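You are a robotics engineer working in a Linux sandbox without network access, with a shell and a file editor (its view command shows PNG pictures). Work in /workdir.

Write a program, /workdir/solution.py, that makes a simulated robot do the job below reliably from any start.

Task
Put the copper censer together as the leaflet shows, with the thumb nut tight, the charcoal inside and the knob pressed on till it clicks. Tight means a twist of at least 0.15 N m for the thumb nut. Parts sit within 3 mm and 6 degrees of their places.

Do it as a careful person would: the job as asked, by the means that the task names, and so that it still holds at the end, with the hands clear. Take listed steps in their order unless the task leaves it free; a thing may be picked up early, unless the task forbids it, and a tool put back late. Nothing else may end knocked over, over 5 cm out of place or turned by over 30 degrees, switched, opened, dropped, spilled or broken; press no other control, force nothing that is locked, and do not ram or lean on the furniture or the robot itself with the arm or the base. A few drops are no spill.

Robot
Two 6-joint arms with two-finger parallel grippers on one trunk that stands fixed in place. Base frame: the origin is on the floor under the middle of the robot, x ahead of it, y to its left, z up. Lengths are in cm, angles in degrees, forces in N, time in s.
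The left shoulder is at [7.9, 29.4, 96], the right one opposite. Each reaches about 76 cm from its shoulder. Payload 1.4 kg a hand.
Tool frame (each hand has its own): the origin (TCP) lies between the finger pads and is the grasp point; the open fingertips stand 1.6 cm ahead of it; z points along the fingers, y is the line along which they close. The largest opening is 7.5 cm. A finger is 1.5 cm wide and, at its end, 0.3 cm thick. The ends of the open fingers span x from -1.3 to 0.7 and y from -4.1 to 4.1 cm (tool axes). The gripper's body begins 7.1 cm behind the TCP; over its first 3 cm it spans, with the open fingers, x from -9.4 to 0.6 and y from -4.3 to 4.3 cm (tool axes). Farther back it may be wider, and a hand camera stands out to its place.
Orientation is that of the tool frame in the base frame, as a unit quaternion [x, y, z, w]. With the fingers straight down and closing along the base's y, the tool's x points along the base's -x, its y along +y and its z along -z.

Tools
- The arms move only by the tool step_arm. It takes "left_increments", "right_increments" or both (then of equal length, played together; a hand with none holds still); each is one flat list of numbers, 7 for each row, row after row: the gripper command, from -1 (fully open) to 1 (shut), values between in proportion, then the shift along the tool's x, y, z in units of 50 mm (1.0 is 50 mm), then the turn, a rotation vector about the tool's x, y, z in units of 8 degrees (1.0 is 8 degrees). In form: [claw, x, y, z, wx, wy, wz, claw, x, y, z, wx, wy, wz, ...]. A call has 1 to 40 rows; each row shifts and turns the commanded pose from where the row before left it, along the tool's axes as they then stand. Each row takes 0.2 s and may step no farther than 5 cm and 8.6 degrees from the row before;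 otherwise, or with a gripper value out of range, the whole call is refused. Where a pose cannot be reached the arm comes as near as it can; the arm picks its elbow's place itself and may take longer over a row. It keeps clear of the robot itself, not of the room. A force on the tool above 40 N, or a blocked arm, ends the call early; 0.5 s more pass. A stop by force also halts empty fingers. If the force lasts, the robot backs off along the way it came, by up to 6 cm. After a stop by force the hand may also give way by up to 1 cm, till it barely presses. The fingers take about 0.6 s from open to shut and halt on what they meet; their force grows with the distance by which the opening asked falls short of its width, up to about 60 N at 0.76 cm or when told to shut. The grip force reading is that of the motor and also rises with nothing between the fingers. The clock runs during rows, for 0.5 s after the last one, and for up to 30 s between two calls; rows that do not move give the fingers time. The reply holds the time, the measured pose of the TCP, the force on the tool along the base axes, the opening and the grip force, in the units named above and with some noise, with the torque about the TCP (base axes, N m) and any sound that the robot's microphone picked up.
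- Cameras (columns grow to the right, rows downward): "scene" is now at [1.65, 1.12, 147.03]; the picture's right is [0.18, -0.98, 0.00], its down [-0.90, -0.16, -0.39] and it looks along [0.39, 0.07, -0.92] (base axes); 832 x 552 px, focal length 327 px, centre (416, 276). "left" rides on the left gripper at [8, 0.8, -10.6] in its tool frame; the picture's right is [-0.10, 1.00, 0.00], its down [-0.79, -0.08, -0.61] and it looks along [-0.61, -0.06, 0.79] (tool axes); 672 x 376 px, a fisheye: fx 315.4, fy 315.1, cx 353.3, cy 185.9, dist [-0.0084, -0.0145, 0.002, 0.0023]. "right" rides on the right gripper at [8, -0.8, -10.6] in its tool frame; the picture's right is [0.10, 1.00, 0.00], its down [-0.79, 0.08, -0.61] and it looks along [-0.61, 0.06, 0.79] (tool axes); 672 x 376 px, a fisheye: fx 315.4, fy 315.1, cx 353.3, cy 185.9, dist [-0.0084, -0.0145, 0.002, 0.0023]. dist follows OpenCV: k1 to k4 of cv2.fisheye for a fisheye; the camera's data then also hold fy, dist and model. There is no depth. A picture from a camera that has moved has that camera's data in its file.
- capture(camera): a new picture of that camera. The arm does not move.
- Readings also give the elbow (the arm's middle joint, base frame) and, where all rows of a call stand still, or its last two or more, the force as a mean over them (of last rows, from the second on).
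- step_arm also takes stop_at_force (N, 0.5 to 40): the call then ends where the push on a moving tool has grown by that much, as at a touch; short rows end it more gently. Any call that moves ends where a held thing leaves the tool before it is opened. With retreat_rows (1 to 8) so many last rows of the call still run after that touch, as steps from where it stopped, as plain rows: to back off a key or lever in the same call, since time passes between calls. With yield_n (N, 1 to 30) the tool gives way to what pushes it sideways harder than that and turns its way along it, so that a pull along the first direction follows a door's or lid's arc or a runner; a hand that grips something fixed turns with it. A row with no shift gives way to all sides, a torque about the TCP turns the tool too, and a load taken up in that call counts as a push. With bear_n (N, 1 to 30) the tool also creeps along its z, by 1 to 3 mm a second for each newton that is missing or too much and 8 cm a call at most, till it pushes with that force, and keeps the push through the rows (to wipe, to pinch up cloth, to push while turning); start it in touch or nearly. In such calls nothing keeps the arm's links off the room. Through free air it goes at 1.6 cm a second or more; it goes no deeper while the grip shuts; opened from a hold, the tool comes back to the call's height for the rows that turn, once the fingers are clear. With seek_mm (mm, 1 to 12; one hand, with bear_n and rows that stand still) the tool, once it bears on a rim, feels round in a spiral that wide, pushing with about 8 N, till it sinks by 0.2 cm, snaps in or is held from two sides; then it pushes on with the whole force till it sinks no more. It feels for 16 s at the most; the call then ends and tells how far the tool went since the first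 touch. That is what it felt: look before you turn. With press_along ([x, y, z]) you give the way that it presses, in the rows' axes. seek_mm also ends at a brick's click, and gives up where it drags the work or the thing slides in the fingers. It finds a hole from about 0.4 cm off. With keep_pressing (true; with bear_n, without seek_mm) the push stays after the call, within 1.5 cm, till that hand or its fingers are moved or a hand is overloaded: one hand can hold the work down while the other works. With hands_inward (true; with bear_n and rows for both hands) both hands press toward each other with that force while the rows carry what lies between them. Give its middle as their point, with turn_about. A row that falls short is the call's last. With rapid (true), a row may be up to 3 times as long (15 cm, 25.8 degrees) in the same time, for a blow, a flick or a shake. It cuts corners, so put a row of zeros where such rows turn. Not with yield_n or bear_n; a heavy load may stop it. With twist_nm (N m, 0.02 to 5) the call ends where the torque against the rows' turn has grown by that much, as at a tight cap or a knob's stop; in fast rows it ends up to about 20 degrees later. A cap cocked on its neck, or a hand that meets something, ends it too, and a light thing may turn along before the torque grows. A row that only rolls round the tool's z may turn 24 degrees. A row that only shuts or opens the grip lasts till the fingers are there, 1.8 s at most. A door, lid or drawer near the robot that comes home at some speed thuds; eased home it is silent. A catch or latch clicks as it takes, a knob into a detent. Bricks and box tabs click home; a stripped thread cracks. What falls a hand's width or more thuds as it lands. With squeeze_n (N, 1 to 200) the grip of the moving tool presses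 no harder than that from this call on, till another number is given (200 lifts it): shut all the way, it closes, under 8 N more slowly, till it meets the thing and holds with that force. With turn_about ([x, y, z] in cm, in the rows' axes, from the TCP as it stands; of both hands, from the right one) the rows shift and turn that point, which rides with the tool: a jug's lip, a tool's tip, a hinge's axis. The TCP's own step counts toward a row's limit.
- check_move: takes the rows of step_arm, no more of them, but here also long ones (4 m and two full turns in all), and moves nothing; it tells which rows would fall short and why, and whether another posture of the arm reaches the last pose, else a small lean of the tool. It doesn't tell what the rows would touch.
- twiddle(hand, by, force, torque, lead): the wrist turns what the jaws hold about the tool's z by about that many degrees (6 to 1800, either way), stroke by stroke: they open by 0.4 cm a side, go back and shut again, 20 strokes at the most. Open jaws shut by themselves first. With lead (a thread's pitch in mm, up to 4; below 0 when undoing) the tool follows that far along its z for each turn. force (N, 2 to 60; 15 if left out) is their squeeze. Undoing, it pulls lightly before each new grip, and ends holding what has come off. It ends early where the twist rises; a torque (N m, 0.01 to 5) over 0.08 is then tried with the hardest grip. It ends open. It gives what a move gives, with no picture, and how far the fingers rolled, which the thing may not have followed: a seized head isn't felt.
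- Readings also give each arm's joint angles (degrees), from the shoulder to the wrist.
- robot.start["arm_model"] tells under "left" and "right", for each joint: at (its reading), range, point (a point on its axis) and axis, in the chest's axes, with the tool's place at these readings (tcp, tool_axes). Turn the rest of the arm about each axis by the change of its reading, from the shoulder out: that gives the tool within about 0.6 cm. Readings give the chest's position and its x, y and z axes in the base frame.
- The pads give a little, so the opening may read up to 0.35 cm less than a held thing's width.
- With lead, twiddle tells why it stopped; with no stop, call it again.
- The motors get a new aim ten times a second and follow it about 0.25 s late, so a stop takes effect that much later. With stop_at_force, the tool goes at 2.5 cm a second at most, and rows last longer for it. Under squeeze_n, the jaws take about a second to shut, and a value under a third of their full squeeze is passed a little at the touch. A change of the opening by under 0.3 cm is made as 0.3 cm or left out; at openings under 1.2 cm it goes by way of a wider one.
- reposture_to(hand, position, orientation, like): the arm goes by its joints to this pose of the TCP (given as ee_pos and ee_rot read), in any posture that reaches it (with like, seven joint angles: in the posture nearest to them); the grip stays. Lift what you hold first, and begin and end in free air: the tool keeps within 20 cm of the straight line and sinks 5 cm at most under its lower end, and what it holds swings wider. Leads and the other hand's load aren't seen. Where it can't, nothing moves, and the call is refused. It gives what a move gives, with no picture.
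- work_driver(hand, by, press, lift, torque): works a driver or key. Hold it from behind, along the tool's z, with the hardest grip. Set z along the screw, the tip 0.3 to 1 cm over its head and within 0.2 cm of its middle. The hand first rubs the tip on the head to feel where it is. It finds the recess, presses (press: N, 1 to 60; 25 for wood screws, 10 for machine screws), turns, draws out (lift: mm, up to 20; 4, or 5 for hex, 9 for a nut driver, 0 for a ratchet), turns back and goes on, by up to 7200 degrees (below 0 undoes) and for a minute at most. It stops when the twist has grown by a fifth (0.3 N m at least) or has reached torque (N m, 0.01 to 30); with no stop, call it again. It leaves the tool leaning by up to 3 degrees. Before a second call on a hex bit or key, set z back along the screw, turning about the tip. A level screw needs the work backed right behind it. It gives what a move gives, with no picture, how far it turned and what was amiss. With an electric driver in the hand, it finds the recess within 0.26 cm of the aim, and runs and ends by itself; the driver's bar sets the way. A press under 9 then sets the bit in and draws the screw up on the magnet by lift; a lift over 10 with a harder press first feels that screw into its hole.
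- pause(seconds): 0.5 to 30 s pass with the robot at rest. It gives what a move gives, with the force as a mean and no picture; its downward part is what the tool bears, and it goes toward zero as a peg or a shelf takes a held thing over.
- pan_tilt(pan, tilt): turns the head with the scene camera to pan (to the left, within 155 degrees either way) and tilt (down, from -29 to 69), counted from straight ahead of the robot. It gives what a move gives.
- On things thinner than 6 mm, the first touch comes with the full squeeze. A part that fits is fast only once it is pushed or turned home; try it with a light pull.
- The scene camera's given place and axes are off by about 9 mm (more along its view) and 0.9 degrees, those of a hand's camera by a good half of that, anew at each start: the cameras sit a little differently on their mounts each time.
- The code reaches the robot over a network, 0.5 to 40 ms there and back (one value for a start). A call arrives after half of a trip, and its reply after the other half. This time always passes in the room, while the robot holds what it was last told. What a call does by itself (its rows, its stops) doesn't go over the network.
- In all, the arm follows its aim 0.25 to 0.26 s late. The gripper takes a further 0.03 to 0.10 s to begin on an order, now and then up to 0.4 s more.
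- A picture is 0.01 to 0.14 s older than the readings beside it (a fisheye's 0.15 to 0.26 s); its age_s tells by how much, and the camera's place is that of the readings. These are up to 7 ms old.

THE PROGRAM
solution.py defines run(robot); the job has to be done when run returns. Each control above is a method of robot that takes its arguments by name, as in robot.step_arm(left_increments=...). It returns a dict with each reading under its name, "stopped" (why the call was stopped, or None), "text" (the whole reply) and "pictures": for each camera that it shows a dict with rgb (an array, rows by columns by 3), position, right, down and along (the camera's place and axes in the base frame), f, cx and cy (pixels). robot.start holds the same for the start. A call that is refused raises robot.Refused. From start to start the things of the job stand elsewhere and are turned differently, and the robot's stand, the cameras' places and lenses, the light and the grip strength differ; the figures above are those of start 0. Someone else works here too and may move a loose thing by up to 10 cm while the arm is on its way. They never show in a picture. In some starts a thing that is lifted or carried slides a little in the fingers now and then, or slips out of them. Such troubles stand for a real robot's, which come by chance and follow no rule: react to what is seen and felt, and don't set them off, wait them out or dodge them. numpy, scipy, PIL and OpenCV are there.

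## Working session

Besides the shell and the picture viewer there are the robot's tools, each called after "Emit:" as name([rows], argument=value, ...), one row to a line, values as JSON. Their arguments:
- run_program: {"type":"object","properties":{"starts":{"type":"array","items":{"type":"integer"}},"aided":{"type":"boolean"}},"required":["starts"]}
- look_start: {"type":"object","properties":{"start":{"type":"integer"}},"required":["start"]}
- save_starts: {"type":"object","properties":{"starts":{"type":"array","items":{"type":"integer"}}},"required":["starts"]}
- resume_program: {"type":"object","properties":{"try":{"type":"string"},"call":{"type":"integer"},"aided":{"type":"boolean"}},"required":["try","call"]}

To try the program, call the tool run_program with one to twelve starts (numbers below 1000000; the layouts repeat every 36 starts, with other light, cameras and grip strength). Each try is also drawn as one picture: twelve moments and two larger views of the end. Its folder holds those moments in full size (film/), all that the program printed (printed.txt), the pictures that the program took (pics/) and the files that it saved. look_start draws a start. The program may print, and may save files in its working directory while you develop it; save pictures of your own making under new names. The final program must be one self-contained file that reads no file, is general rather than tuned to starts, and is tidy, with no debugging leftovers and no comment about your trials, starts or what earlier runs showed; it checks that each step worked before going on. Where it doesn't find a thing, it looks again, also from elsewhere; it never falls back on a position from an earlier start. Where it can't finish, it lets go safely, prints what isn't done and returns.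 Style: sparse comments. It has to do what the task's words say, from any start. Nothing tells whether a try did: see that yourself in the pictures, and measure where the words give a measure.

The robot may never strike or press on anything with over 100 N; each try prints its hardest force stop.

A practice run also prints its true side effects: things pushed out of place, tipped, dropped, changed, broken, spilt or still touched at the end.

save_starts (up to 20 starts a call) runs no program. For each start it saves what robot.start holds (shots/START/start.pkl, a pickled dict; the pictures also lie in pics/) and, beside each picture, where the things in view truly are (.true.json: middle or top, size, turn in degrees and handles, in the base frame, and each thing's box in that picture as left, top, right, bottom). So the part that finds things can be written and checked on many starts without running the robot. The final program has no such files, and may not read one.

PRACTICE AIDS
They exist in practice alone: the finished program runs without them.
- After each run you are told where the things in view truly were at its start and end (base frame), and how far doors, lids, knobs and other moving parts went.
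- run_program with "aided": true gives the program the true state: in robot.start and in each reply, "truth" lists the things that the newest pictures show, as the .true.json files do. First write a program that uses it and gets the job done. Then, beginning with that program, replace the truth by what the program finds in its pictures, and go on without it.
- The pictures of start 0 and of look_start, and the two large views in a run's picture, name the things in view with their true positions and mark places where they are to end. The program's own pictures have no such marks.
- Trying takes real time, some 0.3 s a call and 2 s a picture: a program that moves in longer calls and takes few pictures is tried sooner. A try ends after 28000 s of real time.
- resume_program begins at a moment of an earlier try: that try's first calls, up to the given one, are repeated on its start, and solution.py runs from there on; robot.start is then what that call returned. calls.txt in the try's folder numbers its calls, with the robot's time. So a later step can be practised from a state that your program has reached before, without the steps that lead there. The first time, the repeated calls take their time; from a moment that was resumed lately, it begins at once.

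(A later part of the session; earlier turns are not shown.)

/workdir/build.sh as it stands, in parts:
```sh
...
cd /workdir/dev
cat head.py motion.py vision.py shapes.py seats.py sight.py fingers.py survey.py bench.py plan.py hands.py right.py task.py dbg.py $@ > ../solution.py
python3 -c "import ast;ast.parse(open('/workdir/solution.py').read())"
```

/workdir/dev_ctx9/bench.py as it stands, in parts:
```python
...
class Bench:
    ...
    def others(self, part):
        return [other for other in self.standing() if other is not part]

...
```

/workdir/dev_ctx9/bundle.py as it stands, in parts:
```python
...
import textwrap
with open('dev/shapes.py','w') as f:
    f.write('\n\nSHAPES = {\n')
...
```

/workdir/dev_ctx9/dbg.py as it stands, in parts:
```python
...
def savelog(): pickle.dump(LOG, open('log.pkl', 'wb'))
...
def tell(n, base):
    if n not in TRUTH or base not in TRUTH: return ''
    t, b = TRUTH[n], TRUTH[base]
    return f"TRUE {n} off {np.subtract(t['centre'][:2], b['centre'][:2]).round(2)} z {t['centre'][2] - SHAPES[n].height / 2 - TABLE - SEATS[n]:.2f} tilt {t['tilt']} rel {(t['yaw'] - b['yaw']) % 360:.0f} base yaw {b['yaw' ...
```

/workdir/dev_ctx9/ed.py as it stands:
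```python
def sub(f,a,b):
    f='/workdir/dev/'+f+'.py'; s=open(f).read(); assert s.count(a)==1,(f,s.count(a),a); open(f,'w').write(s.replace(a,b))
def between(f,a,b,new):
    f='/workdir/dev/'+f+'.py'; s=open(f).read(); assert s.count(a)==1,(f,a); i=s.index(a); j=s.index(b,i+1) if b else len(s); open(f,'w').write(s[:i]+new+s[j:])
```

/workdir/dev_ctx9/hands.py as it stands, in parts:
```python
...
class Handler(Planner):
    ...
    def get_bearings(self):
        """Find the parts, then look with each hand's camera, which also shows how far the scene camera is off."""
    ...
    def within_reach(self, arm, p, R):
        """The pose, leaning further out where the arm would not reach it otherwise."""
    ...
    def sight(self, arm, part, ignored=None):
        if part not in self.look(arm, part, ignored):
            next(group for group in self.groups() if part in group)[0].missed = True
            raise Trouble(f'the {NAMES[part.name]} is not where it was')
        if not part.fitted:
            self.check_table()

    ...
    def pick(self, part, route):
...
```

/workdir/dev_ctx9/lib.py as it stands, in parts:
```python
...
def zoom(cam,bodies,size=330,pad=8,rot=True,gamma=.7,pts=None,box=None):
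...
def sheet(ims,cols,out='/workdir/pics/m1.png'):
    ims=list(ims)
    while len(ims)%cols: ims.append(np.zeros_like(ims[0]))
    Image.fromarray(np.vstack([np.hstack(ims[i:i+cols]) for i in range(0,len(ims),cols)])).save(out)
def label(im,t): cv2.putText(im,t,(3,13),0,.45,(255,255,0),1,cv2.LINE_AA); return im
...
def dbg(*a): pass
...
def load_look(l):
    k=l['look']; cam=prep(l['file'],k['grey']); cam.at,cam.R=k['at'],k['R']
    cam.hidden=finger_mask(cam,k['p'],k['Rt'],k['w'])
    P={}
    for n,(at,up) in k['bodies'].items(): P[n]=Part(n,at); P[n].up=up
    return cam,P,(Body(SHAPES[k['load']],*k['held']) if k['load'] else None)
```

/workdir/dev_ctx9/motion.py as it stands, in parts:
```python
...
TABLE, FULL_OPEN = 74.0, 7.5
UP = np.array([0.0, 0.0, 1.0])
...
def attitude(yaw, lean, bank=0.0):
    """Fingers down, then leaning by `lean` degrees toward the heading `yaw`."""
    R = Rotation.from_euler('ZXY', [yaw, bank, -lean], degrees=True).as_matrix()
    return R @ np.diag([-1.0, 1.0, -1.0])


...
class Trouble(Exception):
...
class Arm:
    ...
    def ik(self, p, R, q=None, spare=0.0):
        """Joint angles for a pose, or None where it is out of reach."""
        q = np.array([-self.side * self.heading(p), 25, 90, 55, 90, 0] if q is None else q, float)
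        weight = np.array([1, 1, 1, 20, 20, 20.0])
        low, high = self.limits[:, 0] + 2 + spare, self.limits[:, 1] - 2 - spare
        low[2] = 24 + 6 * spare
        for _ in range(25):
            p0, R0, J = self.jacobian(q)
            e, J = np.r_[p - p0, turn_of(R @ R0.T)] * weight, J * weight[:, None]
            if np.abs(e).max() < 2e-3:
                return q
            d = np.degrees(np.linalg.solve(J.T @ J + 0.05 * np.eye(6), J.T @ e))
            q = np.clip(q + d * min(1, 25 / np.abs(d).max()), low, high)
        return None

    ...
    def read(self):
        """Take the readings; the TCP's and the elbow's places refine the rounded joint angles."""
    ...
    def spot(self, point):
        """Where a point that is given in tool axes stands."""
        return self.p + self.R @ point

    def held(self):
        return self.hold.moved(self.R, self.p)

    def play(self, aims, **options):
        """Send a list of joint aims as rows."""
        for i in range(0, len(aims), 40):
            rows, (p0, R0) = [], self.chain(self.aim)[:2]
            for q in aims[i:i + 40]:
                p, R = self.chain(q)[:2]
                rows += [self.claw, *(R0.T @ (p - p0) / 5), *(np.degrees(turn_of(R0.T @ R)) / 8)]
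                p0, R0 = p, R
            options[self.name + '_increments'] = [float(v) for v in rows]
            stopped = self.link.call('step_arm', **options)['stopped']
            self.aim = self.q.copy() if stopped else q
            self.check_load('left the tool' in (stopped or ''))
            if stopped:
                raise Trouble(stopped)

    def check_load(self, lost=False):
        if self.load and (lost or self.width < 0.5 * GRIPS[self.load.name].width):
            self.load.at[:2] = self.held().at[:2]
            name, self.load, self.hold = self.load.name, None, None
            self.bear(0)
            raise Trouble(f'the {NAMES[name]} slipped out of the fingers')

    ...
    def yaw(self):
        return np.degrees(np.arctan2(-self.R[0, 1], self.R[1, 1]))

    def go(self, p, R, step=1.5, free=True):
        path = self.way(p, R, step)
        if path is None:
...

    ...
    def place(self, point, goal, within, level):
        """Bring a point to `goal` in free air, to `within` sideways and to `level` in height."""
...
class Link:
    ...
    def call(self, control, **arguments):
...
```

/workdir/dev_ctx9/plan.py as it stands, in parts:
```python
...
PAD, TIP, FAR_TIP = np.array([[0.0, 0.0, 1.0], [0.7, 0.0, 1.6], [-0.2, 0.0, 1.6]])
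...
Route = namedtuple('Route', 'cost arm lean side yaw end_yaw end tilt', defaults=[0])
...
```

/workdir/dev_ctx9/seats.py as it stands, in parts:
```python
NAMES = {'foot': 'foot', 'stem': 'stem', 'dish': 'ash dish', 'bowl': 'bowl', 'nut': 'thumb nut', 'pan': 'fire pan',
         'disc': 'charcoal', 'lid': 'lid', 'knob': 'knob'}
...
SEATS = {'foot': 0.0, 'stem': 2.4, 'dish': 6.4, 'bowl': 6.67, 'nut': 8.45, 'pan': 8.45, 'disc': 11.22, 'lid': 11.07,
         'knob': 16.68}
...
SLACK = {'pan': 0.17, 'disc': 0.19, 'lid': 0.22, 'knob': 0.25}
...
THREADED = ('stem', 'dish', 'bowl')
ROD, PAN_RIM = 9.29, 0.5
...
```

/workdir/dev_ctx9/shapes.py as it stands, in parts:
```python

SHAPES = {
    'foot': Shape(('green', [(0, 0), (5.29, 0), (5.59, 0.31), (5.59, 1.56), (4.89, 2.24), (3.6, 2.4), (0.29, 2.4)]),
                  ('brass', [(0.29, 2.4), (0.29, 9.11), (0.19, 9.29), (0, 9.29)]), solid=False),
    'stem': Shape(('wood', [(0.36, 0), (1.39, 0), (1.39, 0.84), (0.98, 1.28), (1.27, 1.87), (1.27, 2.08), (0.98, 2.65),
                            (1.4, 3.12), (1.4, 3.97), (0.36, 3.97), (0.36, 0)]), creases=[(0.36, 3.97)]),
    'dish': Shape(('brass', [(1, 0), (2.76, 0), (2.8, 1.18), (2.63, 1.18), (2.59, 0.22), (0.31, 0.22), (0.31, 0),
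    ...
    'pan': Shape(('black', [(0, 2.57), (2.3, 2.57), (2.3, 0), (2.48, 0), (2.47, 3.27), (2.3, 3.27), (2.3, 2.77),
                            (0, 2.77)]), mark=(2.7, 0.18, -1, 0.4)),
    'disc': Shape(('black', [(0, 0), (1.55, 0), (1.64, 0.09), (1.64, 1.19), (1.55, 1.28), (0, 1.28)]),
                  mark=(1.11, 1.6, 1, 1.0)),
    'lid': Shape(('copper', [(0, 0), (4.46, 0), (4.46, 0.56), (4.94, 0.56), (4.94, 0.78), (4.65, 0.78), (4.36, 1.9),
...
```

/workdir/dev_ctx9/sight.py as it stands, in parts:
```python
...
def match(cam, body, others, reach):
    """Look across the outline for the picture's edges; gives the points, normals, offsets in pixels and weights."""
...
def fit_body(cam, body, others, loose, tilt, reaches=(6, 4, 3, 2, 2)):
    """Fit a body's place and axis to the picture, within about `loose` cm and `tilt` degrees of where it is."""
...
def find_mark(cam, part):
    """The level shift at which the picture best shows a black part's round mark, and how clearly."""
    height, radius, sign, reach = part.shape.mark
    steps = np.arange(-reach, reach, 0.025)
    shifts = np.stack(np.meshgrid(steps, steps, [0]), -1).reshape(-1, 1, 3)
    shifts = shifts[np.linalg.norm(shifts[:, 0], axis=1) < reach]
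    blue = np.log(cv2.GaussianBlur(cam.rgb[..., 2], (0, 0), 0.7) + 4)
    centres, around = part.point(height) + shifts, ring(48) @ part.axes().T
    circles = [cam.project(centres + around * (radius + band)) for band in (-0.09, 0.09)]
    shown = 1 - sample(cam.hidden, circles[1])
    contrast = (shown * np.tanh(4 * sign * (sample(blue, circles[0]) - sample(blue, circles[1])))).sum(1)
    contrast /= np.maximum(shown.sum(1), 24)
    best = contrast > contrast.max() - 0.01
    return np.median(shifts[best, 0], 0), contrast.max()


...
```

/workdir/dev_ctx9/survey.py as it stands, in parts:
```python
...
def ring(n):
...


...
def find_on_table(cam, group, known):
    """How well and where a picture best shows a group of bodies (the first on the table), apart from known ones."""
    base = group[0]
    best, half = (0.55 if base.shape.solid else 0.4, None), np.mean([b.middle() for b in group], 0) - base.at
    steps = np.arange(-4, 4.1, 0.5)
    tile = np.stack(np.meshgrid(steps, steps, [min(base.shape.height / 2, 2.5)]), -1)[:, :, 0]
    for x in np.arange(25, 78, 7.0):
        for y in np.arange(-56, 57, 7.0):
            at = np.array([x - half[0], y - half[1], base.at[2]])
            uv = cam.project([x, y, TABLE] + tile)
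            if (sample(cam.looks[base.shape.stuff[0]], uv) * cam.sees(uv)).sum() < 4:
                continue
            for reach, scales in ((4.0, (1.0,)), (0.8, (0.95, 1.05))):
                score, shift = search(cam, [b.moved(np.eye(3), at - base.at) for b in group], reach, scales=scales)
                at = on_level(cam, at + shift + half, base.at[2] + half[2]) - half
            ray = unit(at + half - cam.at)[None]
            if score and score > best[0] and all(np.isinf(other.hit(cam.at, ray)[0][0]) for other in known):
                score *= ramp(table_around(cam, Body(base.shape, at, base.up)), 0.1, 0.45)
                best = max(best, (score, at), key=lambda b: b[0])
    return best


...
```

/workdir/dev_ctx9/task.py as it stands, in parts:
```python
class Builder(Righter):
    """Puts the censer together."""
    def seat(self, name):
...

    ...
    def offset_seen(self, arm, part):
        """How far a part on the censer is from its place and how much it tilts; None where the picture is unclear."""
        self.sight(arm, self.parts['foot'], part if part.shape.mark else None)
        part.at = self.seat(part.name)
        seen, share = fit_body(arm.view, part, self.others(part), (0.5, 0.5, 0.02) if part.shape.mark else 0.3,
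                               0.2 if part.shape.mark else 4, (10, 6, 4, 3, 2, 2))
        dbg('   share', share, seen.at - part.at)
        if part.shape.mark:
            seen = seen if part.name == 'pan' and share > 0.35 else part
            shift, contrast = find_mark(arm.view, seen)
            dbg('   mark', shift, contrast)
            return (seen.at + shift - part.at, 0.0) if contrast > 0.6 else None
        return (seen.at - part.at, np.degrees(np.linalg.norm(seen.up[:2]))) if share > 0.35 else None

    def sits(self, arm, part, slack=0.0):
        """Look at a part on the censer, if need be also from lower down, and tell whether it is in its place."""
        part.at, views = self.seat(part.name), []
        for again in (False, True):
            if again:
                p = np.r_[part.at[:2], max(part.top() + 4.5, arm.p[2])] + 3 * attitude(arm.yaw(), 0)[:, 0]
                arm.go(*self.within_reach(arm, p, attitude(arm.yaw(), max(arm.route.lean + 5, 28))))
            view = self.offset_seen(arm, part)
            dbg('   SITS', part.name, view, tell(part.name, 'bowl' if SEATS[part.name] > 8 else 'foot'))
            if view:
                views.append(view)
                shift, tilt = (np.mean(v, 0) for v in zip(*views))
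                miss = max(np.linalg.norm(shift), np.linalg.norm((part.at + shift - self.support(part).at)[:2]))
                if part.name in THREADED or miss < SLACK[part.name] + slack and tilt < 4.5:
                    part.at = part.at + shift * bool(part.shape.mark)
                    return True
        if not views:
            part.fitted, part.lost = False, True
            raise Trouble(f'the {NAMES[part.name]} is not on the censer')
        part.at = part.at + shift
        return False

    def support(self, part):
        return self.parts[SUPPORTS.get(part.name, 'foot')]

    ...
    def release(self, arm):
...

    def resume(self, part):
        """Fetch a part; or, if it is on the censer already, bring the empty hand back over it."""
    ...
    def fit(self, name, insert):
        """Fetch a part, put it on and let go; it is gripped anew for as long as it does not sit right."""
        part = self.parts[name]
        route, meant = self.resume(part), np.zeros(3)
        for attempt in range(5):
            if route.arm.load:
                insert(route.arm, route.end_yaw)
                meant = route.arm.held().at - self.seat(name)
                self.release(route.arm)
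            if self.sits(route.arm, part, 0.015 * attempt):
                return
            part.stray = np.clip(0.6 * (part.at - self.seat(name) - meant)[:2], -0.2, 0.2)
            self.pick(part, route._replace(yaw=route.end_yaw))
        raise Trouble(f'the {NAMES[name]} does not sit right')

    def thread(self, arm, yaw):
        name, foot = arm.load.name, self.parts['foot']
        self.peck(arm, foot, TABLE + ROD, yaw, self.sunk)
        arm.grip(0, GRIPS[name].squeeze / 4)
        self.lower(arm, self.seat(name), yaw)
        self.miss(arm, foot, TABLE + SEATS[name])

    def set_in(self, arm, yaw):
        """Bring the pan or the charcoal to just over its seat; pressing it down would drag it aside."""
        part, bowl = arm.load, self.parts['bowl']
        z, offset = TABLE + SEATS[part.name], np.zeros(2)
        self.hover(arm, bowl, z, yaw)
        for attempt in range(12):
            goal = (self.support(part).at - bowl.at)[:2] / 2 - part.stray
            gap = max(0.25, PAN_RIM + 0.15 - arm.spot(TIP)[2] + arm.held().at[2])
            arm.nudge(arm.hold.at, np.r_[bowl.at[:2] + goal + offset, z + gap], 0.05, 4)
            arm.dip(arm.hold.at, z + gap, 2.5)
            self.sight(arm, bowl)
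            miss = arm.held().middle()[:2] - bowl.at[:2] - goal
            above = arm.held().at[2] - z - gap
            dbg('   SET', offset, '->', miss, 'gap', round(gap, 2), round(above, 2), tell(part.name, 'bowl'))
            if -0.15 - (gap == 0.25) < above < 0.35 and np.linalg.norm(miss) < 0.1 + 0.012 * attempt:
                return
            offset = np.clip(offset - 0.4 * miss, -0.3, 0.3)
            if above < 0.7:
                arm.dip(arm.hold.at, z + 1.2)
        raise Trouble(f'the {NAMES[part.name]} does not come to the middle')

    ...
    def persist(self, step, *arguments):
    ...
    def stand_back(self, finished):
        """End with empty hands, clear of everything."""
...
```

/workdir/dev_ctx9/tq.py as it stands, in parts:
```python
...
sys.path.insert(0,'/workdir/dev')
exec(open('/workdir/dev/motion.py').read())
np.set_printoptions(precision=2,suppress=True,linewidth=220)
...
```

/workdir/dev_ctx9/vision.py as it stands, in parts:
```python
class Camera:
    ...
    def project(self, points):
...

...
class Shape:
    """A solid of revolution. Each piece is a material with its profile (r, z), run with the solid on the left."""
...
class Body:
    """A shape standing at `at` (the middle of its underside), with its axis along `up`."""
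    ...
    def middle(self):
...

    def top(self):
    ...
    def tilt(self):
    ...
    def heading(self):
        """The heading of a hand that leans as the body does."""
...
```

```bash
cd /workdir; cat > dev/t36.py <<'E'
import re,glob,numpy as np
R={}
for f in glob.glob('/workdir/runs/0[34]*/dbg.txt'):
    for ln in open(f):
        m=re.match(r'(\d+) found (\w+) (\S+) \[(.*?)\] (\d+) ?(\[(.*?)\])?',ln)
        if m:
            e=np.linalg.norm([float(v) for v in m[7].split()]) if m[7] else None
            R.setdefault((m[2],'first' if int(m[1])<12 else 'later', 'unk' if e is None else 'ok' if e<4 else 'bad'),[]).append(float(m[3]))
for k,v in sorted(R.items()): print(k,len(v),sorted(v)[:8],max(v))
E
python3 dev/t36.py; cat > dev/t37.py <<'E'
exec(open('/workdir/dev/lib.py').read())
D=pickle.load(open('/workdir/dev/sits.pkl','rb'))
rim=Shape(('black',[(0,0),(1,0),(1,1),(0,1)]),mark=(3.27,2.3,-1,0.8))
rows={}
for run,n,what,l in D:
    T=l['T']; cam,P,_=load_look(l)
    base=np.mean([T[k]['centre'][:2] for k in ('foot','bowl','stem','dish','nut') if k in T],0)
    tr=T['pan']['centre'][:2]-base
    s,c=find_mark(cam,Body(rim,np.r_[P['foot'].at[:2],TABLE+SEATS['pan']]))
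    if np.linalg.norm(tr)>1 or T['pan']['centre'][2]>84.15 or c<.55: print('pan',run,n,tr,T['pan']['centre'][2],T['pan']['tilt'],s,round(c,2))
    s,c=find_mark(cam,Body(SHAPES['disc'],np.r_[P['foot'].at[:2],TABLE+SEATS['disc']]))
    k='absent' if what=='pan' else 'unk' if 'disc' not in T else 'flat' if T['disc']['tilt']<3 and abs(T['disc']['centre'][2]-85.85)<.15 else 'odd'
    rows.setdefault(k,[]).append(round(float(c),2))
for k,v in rows.items(): print(k,len(v),sorted(v)[:14],sorted(v)[-8:])
E
python3 dev/t37.py
```

```text
('bowl', 'first', 'ok') 50 [0.99, 0.99, 0.99, 1.0, 1.0, 1.0, 1.0, 1.0] 1.0
('bowl', 'later', 'bad') 1 [1.0] 1.0
('bowl', 'later', 'ok') 24 [0.99, 0.99, 0.99, 0.99, 0.99, 0.99, 0.99, 0.99] 1.0
('disc', 'first', 'ok') 50 [1.0, 1.0, 1.0, 1.0, 1.0, 1.0, 1.0, 1.0] 1.0
('disc', 'later', 'bad') 6 [0.55, 0.56, 0.56, 0.63, 0.68, 0.7] 0.7
('dish', 'first', 'ok') 48 [0.81, 0.82, 0.84, 0.85, 0.86, 0.86, 0.86, 0.87] 0.99
('dish', 'later', 'ok') 2 [0.9, 0.93] 0.93
('foot', 'first', 'ok') 50 [0.69, 0.7, 0.7, 0.7, 0.7, 0.7, 0.71, 0.71] 0.97
('foot', 'later', 'ok') 9 [0.74, 0.74, 0.74, 0.74, 0.74, 0.74, 0.74, 0.74] 0.74
('knob', 'first', 'ok') 50 [0.97, 0.97, 0.97, 0.98, 0.98, 0.98, 0.98, 0.98] 1.0
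('knob', 'later', 'ok') 1 [1.0] 1.0
('lid', 'first', 'ok') 50 [0.91, 0.91, 0.92, 0.92, 0.93, 0.93, 0.93, 0.94] 0.98
('lid', 'later', 'ok') 3 [0.93, 0.95, 0.97] 0.97
('nut', 'first', 'ok') 50 [0.83, 0.85, 0.85, 0.86, 0.87, 0.89, 0.89, 0.9] 0.99
('nut', 'later', 'ok') 2 [0.98, 0.99] 0.99
('pan', 'first', 'ok') 50 [0.98, 0.98, 0.99, 1.0, 1.0, 1.0, 1.0, 1.0] 1.0
('pan', 'later', 'ok') 2 [1.0, 1.0] 1.0
('stem', 'first', 'ok') 48 [0.96, 0.96, 0.96, 0.97, 0.97, 0.97, 0.97, 0.98] 1.0
('stem', 'later', 'ok') 3 [0.97, 0.98, 1.0] 1.0
pan 031_start119 634 [ 0.06 -0.1 ] 86.7 2 [-0.56  0.13  0.  ] 0.24
pan 031_start119 637 [-2.33  0.5 ] 87.6 16 [-0.37 -0.01  0.  ] 0.25
pan 031_start121 579 [-0.3 -0.1] 84.1 0 [-0.22 -0.02  0.  ] 0.54
pan 033_start166 393 [-0.1  0. ] 84.1 0 [-0.02  0.    0.  ] 0.51
pan 033_start209 480 [0.04 0.16] 84.1 0 [0.06 0.13 0.  ] 0.54
pan 033_start213 511 [-0.04  0.  ] 84.1 0 [-0.04 -0.07  0.  ] 0.55
pan 036_start211 555 [0.  0.1] 84.1 0 [0.05 0.05 0.  ] 0.5
pan 036_start240 614 [0.1  0.14] 84.1 0 [0.05 0.05 0.  ] 0.55
pan 036_start246 486 [-0.04 -0.14] 84.1 0 [-0.05 -0.07  0.  ] 0.54
pan 040_start260 441 [-0.1   0.04] 86.3 2 [-0.2  -0.07  0.  ] 0.14
pan 040_start270 505 [-0.06 -0.06] 84.1 0 [-0.06 -0.09  0.  ] 0.51
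absent 63 [0.37, 0.38, 0.38, 0.38, 0.4, 0.41, 0.41, 0.41, 0.41, 0.42, 0.42, 0.42, 0.42, 0.42] [0.53, 0.53, 0.53, 0.54, 0.54, 0.54, 0.54, 0.55]
flat 80 [0.53, 0.64, 0.69, 0.7, 0.72, 0.72, 0.73, 0.73, 0.73, 0.75, 0.79, 0.79, 0.8, 0.81] [0.94, 0.95, 0.95, 0.95, 0.95, 0.96, 0.96, 0.98]
odd 10 [0.31, 0.32, 0.39, 0.53, 0.57, 0.58, 0.63, 0.65, 0.67, 0.69] [0.39, 0.53, 0.57, 0.58, 0.63, 0.65, 0.67, 0.69]
```

```bash
cd /workdir; cat > dev/t38.py <<'E'
exec(open('/workdir/dev/lib.py').read())
D=pickle.load(open('/workdir/dev/sits.pkl','rb'))
rim=Shape(('black',[(0,0),(1,0),(1,1),(0,1)]),mark=(3.27,2.3,-1,1.0))
ims=[]
for run,n,what,l in D:
    T=l['T']; cam,P,_=load_look(l)
    at=np.r_[P['foot'].at[:2],TABLE+SEATS['pan']]
    s,c=find_mark(cam,Body(rim,at)); at2=np.r_[at[:2],TABLE+SEATS['disc']]
    s2,c2=find_mark(cam,Body(SHAPES['disc'],at2))
    if (what=='disc' and c2<.73) or ('121' in run and n in (474,478)):
        pts=np.vstack([cam.project(at+s+UP*3.27+ring(24)*2.3),cam.project(at2+s2+UP*1.11+ring(12)*1.6)])
        u=cam.project(at+UP*3)
        ims.append(label(zoom(cam,[],250,pts=pts,box=(*u,75)),f"{run[-3:]} {n} p{c:.2f} d{c2:.2f} t{T.get('disc',{}).get('tilt')}/{T['pan']['tilt']}"))
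sheet(ims,7)
E
python3 dev/t38.py
```

```text
(no output)
```

View /workdir/pics/m1.png

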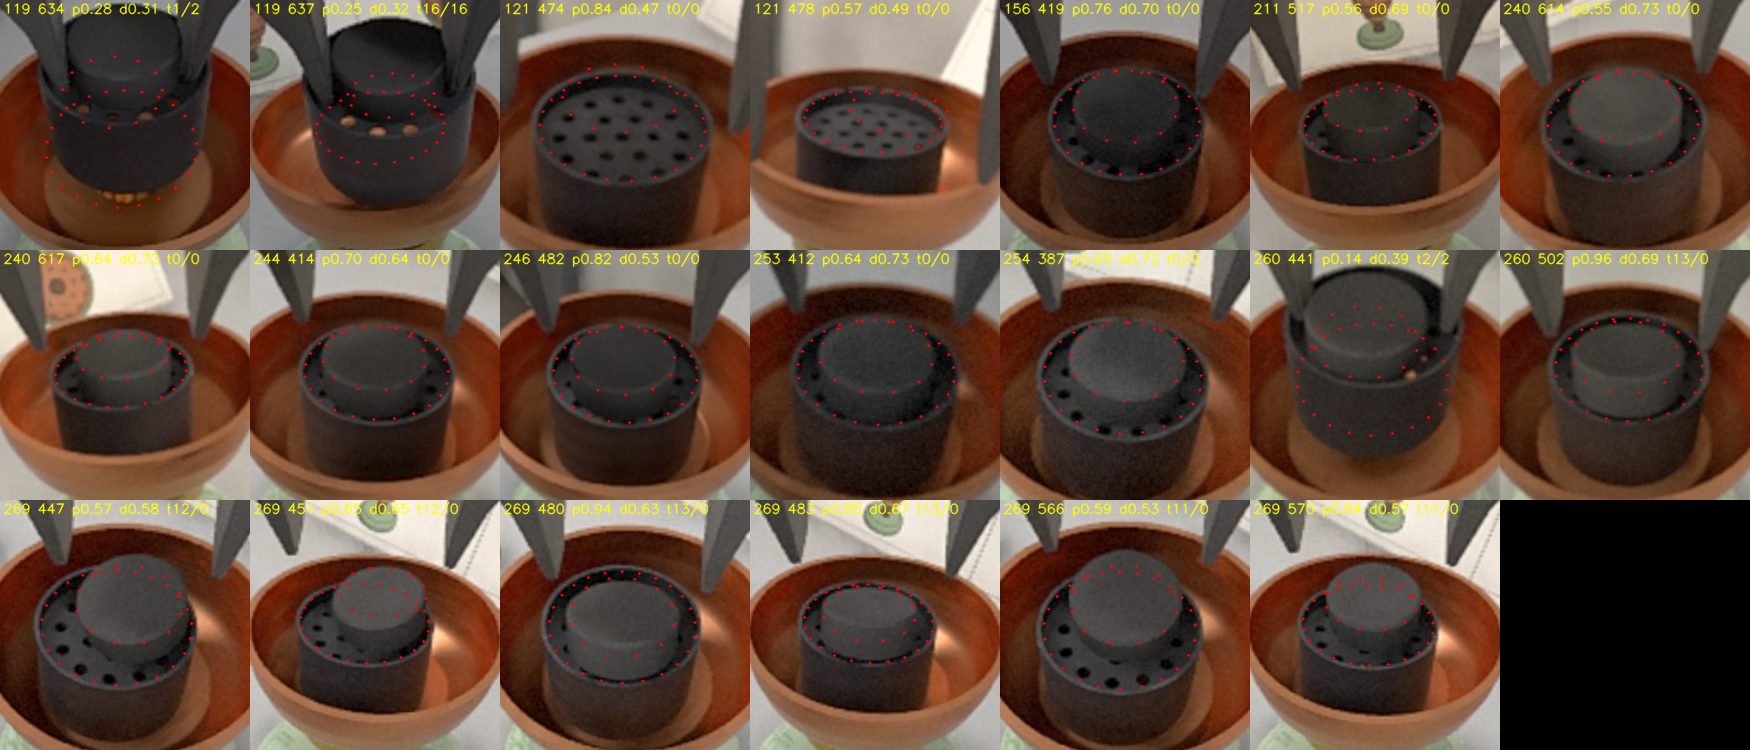

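```bash
cd /workdir; awk '$1>=184 && $1<=240' runs/040_start263/dbg.txt | cut -c1-330 | grep -vE "search|fit \[|nudge"; grep -h "slipped" -B3 runs/0[34]*/dbg.txt | grep -E "left the tool" | cut -c1-150 | head -40
```

```text
184 LOOK left p [48.98 20.03 88.88] shift [-0.01  0.13 -0.11] twist [-0.27 -0.84  1.94] foot[-0.01 -0.1 ] stem[-0.01 -0.1 ] dish[-0.01 -0.  ] bowl[-0.01 -0.  ] pan[-0.2  -0.34] knob[-0.1  -0.09] 
184    share 0.8 [-0.03  0.02  0.02]
184    SITS bowl (array([-0.03,  0.02,  0.02]), np.float64(0.39820725040462224)) TRUE bowl off [ 0.  -0.1] z 0.05 tilt 0 rel 187 base yaw -121
184 STEP start the thumb nut 48
184 PICK nut (10, 0, np.float64(-5.461907221707383), np.float64(32.155900194112775), array([40.15, -8.53, 74.  ]), 0) right
184 travel left [ 20.  50. 100.] z 90.88286952488863 margin 1.1 17
185    at [ 0.16 -0.3   0.11] [ 0.07 -0.76 -0.19] sag [-0.24 -0.05  0.19 -0.3  -0.44 -0.36]
185 travel right [ 48.69 -34.08  80.66] z 80.6648077530122 margin 3.6 23
186    at [ 0.17 -0.22 -0.54] [-0.51 -0.2   0.41] sag [ 0.11 -0.5  -0.19  0.55  0.    0.  ]
188 LOOK right p [ 48.73 -34.51  80.07] shift [-0.21 -0.25  0.06] twist [-0.56  0.43 -0.4 ] nut[-0.19 -0.17] pan[-0.17 -0.21] disc[-0.17 -0.09] 
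191 LOOK right p [ 48.9  -34.19  77.62] shift [-0.2  -0.28  0.06] twist [-0.35  0.62 -0.44] nut[-0.21 -0.12] pan[-0.17 -0.14] 
194 LOOK right p [ 48.81 -34.21  76.07] shift [-0.17 -0.25 -0.01] twist [-0.32  0.31 -0.44] nut[-0.3  -0.18] pan[-0.2  -0.24] 
194    miss [-0.02 -0.15 -0.01]
194    miss [-0.02 -0.15 -0.01]
195    width 2.54 moved [-0.04 -0.13 -0.09]
196    lift [-0.26  0.04 -0.03] [ 0.17 -0.57 -0.57  0.51 -0.    0.28]
198    hold 1.0 1.0 [-0.03 -0.01  0.03] [ 0.05 -0.65 -0.01]
198 LOOK right p [ 48.47 -34.17  77.93] shift [-0.23 -0.27 -0.05] twist [-0.44  0.55 -0.37] pan[-0.12 -0.25] disc[-0.13 -0.12] lid[-0.05 -0.33] held nut at [ 48.66 -34.2   75.94] up [0.3  0.21] tilt 0.4/1 err [-0.24 -0.2   0.13] rel-foot est [  1.27 -49.8 ] err [-0.23 -0.1 ]
198 travel right [39.98 -8.64 77.99] z 79.93331342813676 margin 0.7 20
199    at [-0.41  0.04 -0.19] [0.02 0.49 0.79] sag [-0.01 -0.53 -1.01  0.62 -0.    0.28]
201    hold 1.0 0.98 [-0.03 -0.    0.04] [ 0.08 -0.45 -0.01]
201 LOOK right p [39.84 -8.63 77.74] shift [-0.   -0.33 -0.1 ] twist [-0.58  0.97 -0.73] foot[0.03 0.27] stem[0.03 0.27] dish[0.03 0.37] bowl[0.03 0.37] pan[-0.28 -0.28] disc[-0.27 -0.17] lid[-0.11 -0.37] knob[-0.24 -0.22] held nut at [40.01 -8.52 75.74] up [0.01 0.22] tilt 0.2/0 err [-0.29 -0.22  0.03] rel-foot est [ -7.42 -24.
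202    lower [ 0.12 -0.26 -0.02]
204    hold 0.96 0.98 [-0.02 -0.    0.02] [-0.02 -0.05  0.  ]
204 LOOK right p [40.03 -8.83 76.  ] shift [-0.07 -0.28 -0.08] twist [-0.72  0.69 -0.95] foot[0.21 0.42] stem[0.21 0.42] dish[0.21 0.52] bowl[0.21 0.52] pan[-0.21 -0.44] disc[-0.27 -0.29] lid[ 0.03 -0.63] knob[-0.16 -0.3 ] held nut at [40.2  -8.73 74.  ] up [0.02 0.01] tilt 0.0/0 err [-0.2  -0.33 -0.01] rel-foot est [ -7.42 -24.
207       dip -0.2507559086581068 aim-q -2.2681443609466427 sag -0.36229300550347704 play 1.4618811018999056
208       dip 0.3868413713643406 aim-q -1.8825789055956434 sag -0.36229300550347704 play 1.473857120459897
209    lift [-0.16 -0.09 -0.11] [-0.01 -0.36 -1.1   0.63  0.    0.28]
211 LOOK right p [40.59 -8.45 78.58] shift [-0.1  -0.26 -0.18] twist [-0.56  0.69 -0.86] foot[ 0.17 -0.11] stem[ 0.17 -0.11] dish[ 0.17 -0.01] bowl[ 0.17 -0.01] nut[-0.14 -0.23] pan[-0.15 -0.34] disc[-0.21 -0.21] lid[ 0.1  -0.53] knob[-0.1  -0.19] 
211 PICK nut (14, 0, np.float64(-48.430422832545226), np.float64(-19.12254612889224), array([47.57, 15.59, 82.45]), 0) left
211 travel right [ 20. -50. 100.] z 80.58101774545038 margin 1.1 23
212    at [-0.08 -0.07  0.36] [-0.88  0.15 -0.5 ] sag [-0.16 -0.03 -0.82  0.47 -0.64  0.28]
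212 travel left [40.1  -8.45 80.65] z 84.65029572627598 margin 0.7 41
214    at [ 0.11  0.11 -0.39] [ 0.27  0.28 -0.3 ] sag [-0.2  -0.57  0.58 -0.43 -0.44 -0.36]
216 LOOK left p [40.05 -8.48 80.25] shift [-0.19  0.02 -0.12] twist [-0.06 -0.86  1.96] nut[-0.03 -0.16] pan[-0.08 -0.27] disc[-0.13 -0.16] knob[ 0.02 -0.11] 
220 LOOK left p [40.36 -8.26 77.24] shift [-0.24 -0.05 -0.19] twist [-0.16 -0.83  1.89] nut[ 0.07 -0.07] pan[ 0.01 -0.12] knob[ 0.09 -0.02] 
223 LOOK left p [40.37 -8.23 76.2 ] shift [-0.24 -0.05 -0.19] twist [-0.19 -0.81  1.9 ] nut[ 0.07 -0.06] pan[-0.01 -0.13] knob[ 0.08 -0.02] 
223    miss [0.06 0.05 0.13]
223    miss [0.06 0.05 0.13]
224    width 2.59 moved [-0.09  0.24 -0.29]
225    lift [ 0.17 -0.18  0.35] [-0.2  -0.84  0.83 -0.48 -0.44 -0.26]
227    hold 1.0 1.0 [-0.01 -0.04  0.03] [ 0.18  0.59 -0.04]
227 LOOK left p [40.37 -8.21 78.01] shift [-0.27 -0.05 -0.33] twist [ 0.05 -0.76  1.81] pan[ 0.06 -0.18] disc[ 0.05 -0.1 ] knob[ 0.14 -0.07] held nut at [40.7  -8.59 76.23] up [-0.35  0.43] tilt 0.6/1 err [ 0.09 -0.08  0.02] rel-foot est [ -6.87 -24.17] err [-0.08  0.03]
227 travel left [47.11 15.75 89.41] z 90.01283469486158 margin 0.1 24
228   ! step_arm stopped in row 7 (left hand): the held thing left the tool; the commanded pose is now the measured one {}
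228 RETRY the thumb nut slipped out of the fingers
229   ! step_arm None {'heard': 'thud, thud'}
232 travel left [ 20.  50. 100.] z 87.2053460235911 margin 2.2 25
233    at [-0.5  -0.15 -0.45] [-0.42  0.75  0.27] sag [ 0.16 -0.43  0.08 -0.34 -0.44 -0.19]
235    still foot 0.976763904094696
235    still pan 1.0
235    still disc 1.0
235    still lid 0.9329395294189453
235    still knob 0.9725597500801086
237 travel left [40.   12.42 93.63] z 93.63 margin 4.8 27
238    at [ 0.   -0.18  0.15] [-1.02 -0.48 -0.37] sag [ 0.21  0.04 -0.38  0.26  0.1  -0.02]
240 LOOK left p [40.18 12.35 94.15] shift [-0.11  0.07  0.03] twist [-0.19 -0.73  2.34] foot[ 0.  -0.1] stem[ 0.  -0.1] dish[ 0. -0.] bowl[ 0. -0.] pan[-0.08 -0.21] disc[-0.05 -0.26] knob[-0.02 -0.17] 
240 travel left [ 20.  50. 100.] z 94.15283945623017 margin 4.6 20
127   ! step_arm stopped in row 7 (left hand): the held thing left the tool; the commanded pose is now the measured one {}
185   ! step_arm stopped in row 5 (left hand): the held thing left the tool; the commanded pose is now the measured one {}
218   ! step_arm stopped in row 6 (right hand): the held thing left the tool; the commanded pose is now the measured one {}
96   ! step_arm stopped in row 5 (left hand): the held thing left the tool; the commanded pose is now the measured one {}
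28   ! step_arm stopped in row 5 (right hand): the held thing left the tool; the commanded pose is now the measured one {}
448   ! step_arm stopped in row 5 (right hand): the held thing left the tool; the commanded pose is now the measured one {}
766   ! step_arm stopped in row 8 (right hand): the held thing left the tool; the commanded pose is now the measured one {}
27   ! step_arm stopped in row 12 (left hand): the held thing left the tool; the commanded pose is now the measured one {}
221   ! step_arm stopped in row 7 (right hand): the held thing left the tool; the commanded pose is now the measured one {}
194   ! step_arm stopped in row 7 (right hand): the held thing left the tool; the commanded pose is now the measured one {}
418   ! step_arm stopped in row 14 (right hand): the held thing left the tool; the commanded pose is now the measured one {'heard': 'thud'}
220   ! step_arm stopped in row 9 (right hand): the held thing left the tool; the commanded pose is now the measured one {'heard': 'thud'}
92   ! step_arm stopped in row 6 (left hand): the held thing left the tool; the commanded pose is now the measured one {}
130   ! step_arm stopped in row 5 (left hand): the held thing left the tool; the commanded pose is now the measured one {}
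155   ! step_arm stopped in row 8 (left hand): the held thing left the tool; the commanded pose is now the measured one {}
94   ! step_arm stopped in row 4 (left hand): the held thing left the tool; the commanded pose is now the measured one {}
228   ! step_arm stopped in row 7 (left hand): the held thing left the tool; the commanded pose is now the measured one {}
322   ! step_arm stopped in row 4 (right hand): the held thing left the tool; the commanded pose is now the measured one {}
```

```bash
cd /workdir; cat dev/ed.py; cat > /tmp/e1.py <<'E'
exec(open('/workdir/dev/ed.py').read())
sub('motion.py',"""            stopped = self.link.call('step_arm', **options)['stopped']
            self.aim = self.q.copy() if stopped else q
            self.check_load('left the tool' in (stopped or ''))
            if stopped:
                raise Trouble(stopped)
""","""            reply = self.link.call('step_arm', **options)
            stopped, short = reply['stopped'], any('out of reach' in key for key in reply)
            self.aim = self.q.copy() if stopped else self.q + self.sag if short else q
            self.check_load('left the tool' in (stopped or ''))
            if stopped or short:
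                raise Trouble(stopped or f'the {self.name} arm fell short of its aim')
""")
sub('motion.py',"        low[2] = 24 + 6 * spare\n","        low[1:3] = -21 + spare, 24 + 6 * spare\n")
sub('shapes.py',"mark=(2.7, 0.18, -1, 0.4)","mark=Mark(3.27, 2.3, -1, 0.45)")
sub('shapes.py',"mark=(1.11, 1.6, 1, 1.0)","mark=Mark(1.11, 1.6, 1, 0.7)")
sub('shapes.py',"SHAPES = {","""# A circle on a black part: whether its inside is lighter (1) or darker, and its contrast when the part lies level.
Mark = namedtuple('Mark', 'height radius sign contrast')
SHAPES = {""")
sub('sight.py',"""    height, radius, sign, reach = part.shape.mark
    steps = np.arange(-reach, reach, 0.025)
""","""    height, radius, sign, _ = part.shape.mark
    steps = np.arange(-1, 1, 0.025)
""")
sub('sight.py',"axis=1) < reach]\n    blue","axis=1) < 1]\n    blue")
sub('survey.py',"""    best, half = (0.55 if base.shape.solid else 0.4, None), np.mean([b.middle() for b in group], 0) - base.at
""","""    least = 0.75 if base.shape.stuff[0] == 'black' else 0.55 if base.shape.solid else 0.4
    best, half = (least, None), np.mean([b.middle() for b in group], 0) - base.at
""")
between('task.py',"        seen, share = fit_body(arm.view, part, self.others(part), (0.5, 0.5, 0.02)","    def sits(","""        if part.shape.mark:
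            shift, contrast = find_mark(arm.view, part)
            dbg('   mark', shift, contrast)
            lack = part.shape.mark.contrast - contrast
            return (shift, 8.0 * (lack > 0)) if lack < 0.2 else None
        seen, share = fit_body(arm.view, part, self.others(part), 0.3, 4, (10, 6, 4, 3, 2, 2))
        dbg('   share', share, seen.at - part.at)
        return (seen.at - part.at, np.degrees(np.linalg.norm(seen.up[:2]))) if share > 0.35 else None

""")
between('task.py',"        route, meant = self.resume(part), np.zeros(3)","    def thread(","""        route = self.resume(part)
        for attempt in range(5):
            meant = None
            if route.arm.load:
                insert(route.arm, route.end_yaw)
                meant = route.arm.held().at - self.seat(name)
                self.release(route.arm)
            if name == 'disc' and not self.sits(route.arm, self.parts['pan'], 0.05):
                self.fit('pan', insert)
                route, meant = self.resume(part), None
            if self.sits(route.arm, part, 0.015 * attempt):
                return
            if meant is not None:
                part.stray = np.clip(0.6 * (part.at - self.seat(name) - meant)[:2], -0.2, 0.2)
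            self.pick(part, route._replace(yaw=route.end_yaw))
        raise Trouble(f'the {NAMES[name]} does not sit right')

""")
sub('task.py','''        """Bring the pan or the charcoal to just over its seat; pressing it down would drag it aside."""''','''        """Bring the pan or the charcoal to just over its seat, with the fingertips clear of the pan's rim."""''')
sub('task.py',"gap = max(0.25, PAN_RIM + 0.15 - arm.spot(TIP)[2] + arm.held().at[2])","gap = max(0.25, PAN_RIM + 0.45 - arm.spot(TIP)[2] + arm.held().at[2])")
sub('task.py',"""            above = arm.held().at[2] - z - gap
""","""            above, clear = arm.held().at[2] - z - gap, arm.spot(TIP)[2] - z - PAN_RIM
""")
sub('task.py',"if -0.15 - (gap == 0.25) < above < 0.35 and","if clear > 0.2 and above < 0.35 and")
sub('task.py',"round(above, 2), tell(part.name, 'bowl'))","round(above, 2), tell(part.name, 'bowl'), 'clear', round(clear, 2))")
E
python3 /tmp/e1.py; grep -n "mark" dev/vision.py dev/bench.py; grep -n "def offset_seen" -A16 dev/task.py
```

```text
def sub(f,a,b):
    f='/workdir/dev/'+f+'.py'; s=open(f).read(); assert s.count(a)==1,(f,s.count(a),a); open(f,'w').write(s.replace(a,b))
def between(f,a,b,new):
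    f='/workdir/dev/'+f+'.py'; s=open(f).read(); assert s.count(a)==1,(f,a); i=s.index(a); j=s.index(b,i+1) if b else len(s); open(f,'w').write(s[:i]+new+s[j:])
dev/vision.py:50:    def __init__(self, *pieces, creases=(), solid=True, mark=None):
dev/vision.py:58:        self.solid, self.mark, self.creases = solid, mark, np.array(creases, float).reshape(-1, 2)
dev/bench.py:147:        if body.shape.mark and body.at[2] < TABLE + SEATS[arm.load.name] + 3.5 and \
119:    def offset_seen(self, arm, part):
120-        """How far a part on the censer is from its place and how much it tilts; None where the picture is unclear."""
121-        self.sight(arm, self.parts['foot'], part if part.shape.mark else None)
122-        part.at = self.seat(part.name)
123-        seen, share = fit_body(arm.view, part, self.others(part), (0.5, 0.5, 0.02) if part.shape.mark else 0.3,
124-                               0.2 if part.shape.mark else 4, (10, 6, 4, 3, 2, 2))
125-        dbg('   share', share, seen.at - part.at)
126-        if part.shape.mark:
127-            seen = seen if part.name == 'pan' and share > 0.35 else part
128-            shift, contrast = find_mark(arm.view, seen)
129-            dbg('   mark', shift, contrast)
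130-            return (seen.at + shift - part.at, 0.0) if contrast > 0.6 else None
131-        return (seen.at - part.at, np.degrees(np.linalg.norm(seen.up[:2]))) if share > 0.35 else None
132-
133-    def sits(self, arm, part, slack=0.0):
134-        """Look at a part on the censer, if need be also from lower down, and tell whether it is in its place."""
135-        part.at, views = self.seat(part.name), []Traceback (most recent call last):
  File "/tmp/e1.py", line 2, in <module>
    sub('motion.py',"""            stopped = self.link.call('step_arm', **options)['stopped']
    ~~~^^^^^^^^^^^^^^^^^^^^^^^^^^^^^^^^^^^^^^^^^^^^^^^^^^^^^^^^^^^^^^^^^^^^^^^^^^^^^^^^^^^^^^
                self.aim = self.q.copy() if stopped else q
                ^^^^^^^^^^^^^^^^^^^^^^^^^^^^^^^^^^^^^^^^^^
    ...<8 lines>...
                    raise Trouble(stopped or f'the {self.name} arm fell short of its aim')
                    ^^^^^^^^^^^^^^^^^^^^^^^^^^^^^^^^^^^^^^^^^^^^^^^^^^^^^^^^^^^^^^^^^^^^^^
    """)
    ^^^^
  File "<string>", line 2, in sub
FileNotFoundError: [Errno 2] No such file or directory: '/workdir/dev/motion.py.py'
```

```bash
cd /workdir; sed -i "s/\(sub\|between\)('\([a-z]*\)\.py'/\1('\2'/" /tmp/e1.py; python3 /tmp/e1.py; cat > /tmp/e2.py <<'E'
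exec(open('/workdir/dev/ed.py').read())
between('task',"    def offset_seen(","    def support(",'''    def offset_seen(self, arm, part, lenience):
        """How far a part on the censer is from its place and whether it is level; None where the picture is unclear."""
        mark = part.shape.mark
        self.sight(arm, self.parts['foot'], part if mark else None)
        part.at = self.seat(part.name)
        if mark:
            shift, contrast = find_mark(arm.view, part)
            dbg('   mark', shift, contrast)
            return (shift, contrast > mark.contrast - 0.03 * lenience) if contrast > mark.contrast - 0.2 else None
        seen, share = fit_body(arm.view, part, self.others(part), 0.3, 4, (10, 6, 4, 3, 2, 2))
        dbg('   share', share, seen.at - part.at, seen.tilt())
        return (seen.at - part.at, seen.tilt() < 4.5) if share > 0.35 else None

    def sits(self, arm, part, lenience=0):
        """Look at a part on the censer, if need be also from lower down, and tell whether it is in its place."""
        part.at, views = self.seat(part.name), []
        for again in (False, True):
            if again:
                p = np.r_[part.at[:2], max(part.top() + 4.5, arm.p[2])] + 3 * attitude(arm.yaw(), 0)[:, 0]
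                arm.go(*self.within_reach(arm, p, attitude(arm.yaw(), max(arm.route.lean + 5, 28))))
            view = self.offset_seen(arm, part, lenience)
            dbg('   SITS', part.name, view, tell(part.name, 'bowl' if SEATS[part.name] > 8 else 'foot'))
            if view:
                views.append(view)
                shift, level = (np.mean(v, 0) for v in zip(*views))
                miss = max(np.linalg.norm(shift), np.linalg.norm((part.at + shift - self.support(part).at)[:2]))
                if part.name in THREADED or level and miss < SLACK[part.name] + 0.015 * lenience:
                    part.at = part.at + shift * bool(part.shape.mark)
                    return True
        if not views:
            part.fitted, part.lost = False, True
            raise Trouble(f'the {NAMES[part.name]} is not on the censer')
        part.at = part.at + shift
        return False

''')
sub('task',"self.parts['pan'], 0.05)","self.parts['pan'], 3)")
sub('task',"self.sits(route.arm, part, 0.015 * attempt)","self.sits(route.arm, part, attempt)")
E
python3 /tmp/e2.py; grep -n "def tilt" -A3 dev/vision.py; grep -n "def fit(" -A24 dev/task.py; cat dev/x6.py; cat build.sh
```

```text
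141:    def tilt(self):
142-        return np.degrees(np.arctan2(np.hypot(self.up[0], self.up[1]), self.up[2]))
143-
144-    def heading(self):
181:    def fit(self, name, insert):
182-        """Fetch a part, put it on and let go; it is gripped anew for as long as it does not sit right."""
183-        part = self.parts[name]
184-        route = self.resume(part)
185-        for attempt in range(5):
186-            meant = None
187-            if route.arm.load:
188-                insert(route.arm, route.end_yaw)
189-                meant = route.arm.held().at - self.seat(name)
190-                self.release(route.arm)
191-            if name == 'disc' and not self.sits(route.arm, self.parts['pan'], 3):
192-                self.fit('pan', insert)
193-                route, meant = self.resume(part), None
194-            if self.sits(route.arm, part, attempt):
195-                return
196-            if meant is not None:
197-                part.stray = np.clip(0.6 * (part.at - self.seat(name) - meant)[:2], -0.2, 0.2)
198-            self.pick(part, route._replace(yaw=route.end_yaw))
199-        raise Trouble(f'the {NAMES[name]} does not sit right')
200-
201-    def thread(self, arm, yaw):
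202-        name, foot = arm.load.name, self.parts['foot']
203-        self.peck(arm, foot, TABLE + ROD, yaw, self.sunk)
204-        arm.grip(0, GRIPS[name].squeeze / 4)
205-        self.lower(arm, self.seat(name), yaw)

def run(robot):
    B = Builder(robot)
    try:
        for n in ('stem', 'dish'):
            B.parts[n].fitted = True; B.parts[n].at = B.seat(n)
        B.survey()
        dbg('BOWL', TRUTH['bowl'])
        if TRUTH['bowl']['tilt'] < 170: print('not upside down', TRUTH['bowl']['tilt']); return
        B.parts['bowl'].lost = True
        for arm in B.arms: B.overlook(arm, 9)
        B.parts['bowl'].lost = True
        B.bounds = (B.bounds[0], (-34.7, 27.6), B.bounds[2]); dbg(B.bounds)
        B.persist(B.recover)
        B.persist(B.fit, 'bowl', B.thread)
        B.stand_back(True)
    except Trouble as e: print('TROUBLE', e); dbg('TROUBLE', e)
    finally: savelog()
#!/bin/bash
cd /workdir/dev
cat head.py motion.py vision.py shapes.py seats.py sight.py fingers.py survey.py bench.py plan.py hands.py right.py task.py dbg.py $@ > ../solution.py
python3 -c "import ast;ast.parse(open('/workdir/solution.py').read())"
```

```bash
cd /workdir; cat > dev/x7.py <<'E'

def run(robot):
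    B = Builder(robot)
    try:
        arm = min(B.arms, key=lambda a: abs(a.p[1]))
        for n in ('stem', 'dish', 'bowl', 'nut', 'pan', 'disc'):
            B.parts[n].fitted = True; B.parts[n].at = B.seat(n)
        B.get_bearings()
        yaw = arm.heading(B.seat('pan'))
        for n in ('pan', 'disc'):
            B.parts[n].route = Route(0, arm, 15, 0, yaw, yaw, B.seat(n))
        B.persist(B.fit, 'disc', B.set_in)
        B.stand_back(True)
    except Trouble as e: print('TROUBLE', e); dbg('TROUBLE', e)
    finally: savelog()
E
./build.sh x7.py; sed -n '400,403p' runs/040_start269/calls.txt | cut -c1-150
```

```text
400 773.2 s step_arm
401 774.2 s pause
402 774.3 s capture
403 776.6 s step_arm
```

Emit:
resume_program(try="040_start269", call=402, aided=true)

```text
start 269: the program ran to its end; ended at 874 s after 61 calls; force stops 0; side effects: none; picture: runs/041_start269/film.png
truly, at the start (base frame, cm): onyx censer foot middle [51.2, -1.7, 78.7], turned 1.0 degrees; turned stem middle [55.5, 18.2, 76.0], turned 128.0 degrees; brass ash dish middle [37.8, 8.6, 74.6], turned -134.0 degrees; copper bowl middle [31.1, 26.1, 76.5], turned 119.0 degrees; iron fire pan middle [38.8, -15.0, 75.6], turned -48.0 degrees; charcoal disc middle [34.6, -22.6, 74.6], turned 86.0 degrees; pierced lid middle [52.2, -15.6, 77.2], turned -77.0 degrees; thumb nut middle [31.5, -10.2, 74.7], turned 25.0 degrees; wooden knob middle [45.3, 17.1, 75.2], turned -35.0 degrees
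truly, at the end (base frame, cm): onyx censer foot middle [41.6, -0.4, 78.7], turned 156.0 degrees; turned stem middle [41.6, -0.4, 78.4], turned -113.0 degrees; brass ash dish middle [41.6, -0.4, 81.0], turned 6.0 degrees; copper bowl middle [41.6, -0.4, 83.2], turned -112.0 degrees; iron fire pan middle [41.7, -0.4, 84.1], turned -20.0 degrees; charcoal disc middle [41.6, -0.5, 85.8], turned 111.0 degrees; pierced lid middle [52.2, -15.6, 77.2], turned -77.0 degrees; wooden knob middle [45.3, 17.1, 75.2], turned -35.0 degrees
```

```bash
cd /workdir; grep -E "SET|SITS|PICK|RETRY|mark|width|TROUBLE" runs/041_start269/dbg.txt | cut -c1-200
```

```text
13    mark [-0.3   0.28  0.  ] 0.9672556
13    SITS pan (array([-0.3 ,  0.28,  0.  ]), np.True_) TRUE pan off [-0.3  0.2] z 0.01 tilt 0 rel 92 base yaw -112
17    mark [-0.32  0.23  0.  ] 0.5890158
17    SITS pan (array([-0.32,  0.23,  0.  ]), np.True_) TRUE pan off [-0.3  0.2] z 0.01 tilt 0 rel 92 base yaw -112
21    mark [-0.3   0.28  0.  ] 0.9544131
21    SITS pan (array([-0.3 ,  0.28,  0.  ]), np.True_) TRUE pan off [-0.3  0.2] z 0.01 tilt 0 rel 92 base yaw -112
24    mark [-0.31  0.24  0.  ] 0.5884944
24    SITS pan (array([-0.31,  0.24,  0.  ]), np.True_) TRUE pan off [-0.3  0.2] z 0.01 tilt 0 rel 92 base yaw -112
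24 PICK pan (15, 0, np.float64(39.09684485969323), np.float64(39.09684485969323), array([41.83, -0.9 , 82.45]), 0) right
35    width 4.92 moved [ 0.1  -0.13  0.03]
50    SET [0. 0.] -> [0.05 0.  ] gap 0.25 -0.18 TRUE pan off [0.1 0. ] z 0.11 tilt 1 rel 92 base yaw -112 clear 1.44
57    mark [0.08 0.03 0.  ] 0.9637079
57    SITS pan (array([0.08, 0.03, 0.  ]), np.True_) TRUE pan off [0.1 0. ] z 0.01 tilt 0 rel 92 base yaw -112
60    mark [-0.05 -0.07  0.  ] 0.94938517
60    SITS disc (array([-0.05, -0.07,  0.  ]), np.True_) TRUE disc off [ 0.  -0.1] z -0.06 tilt 0 rel 223 base yaw -112
```

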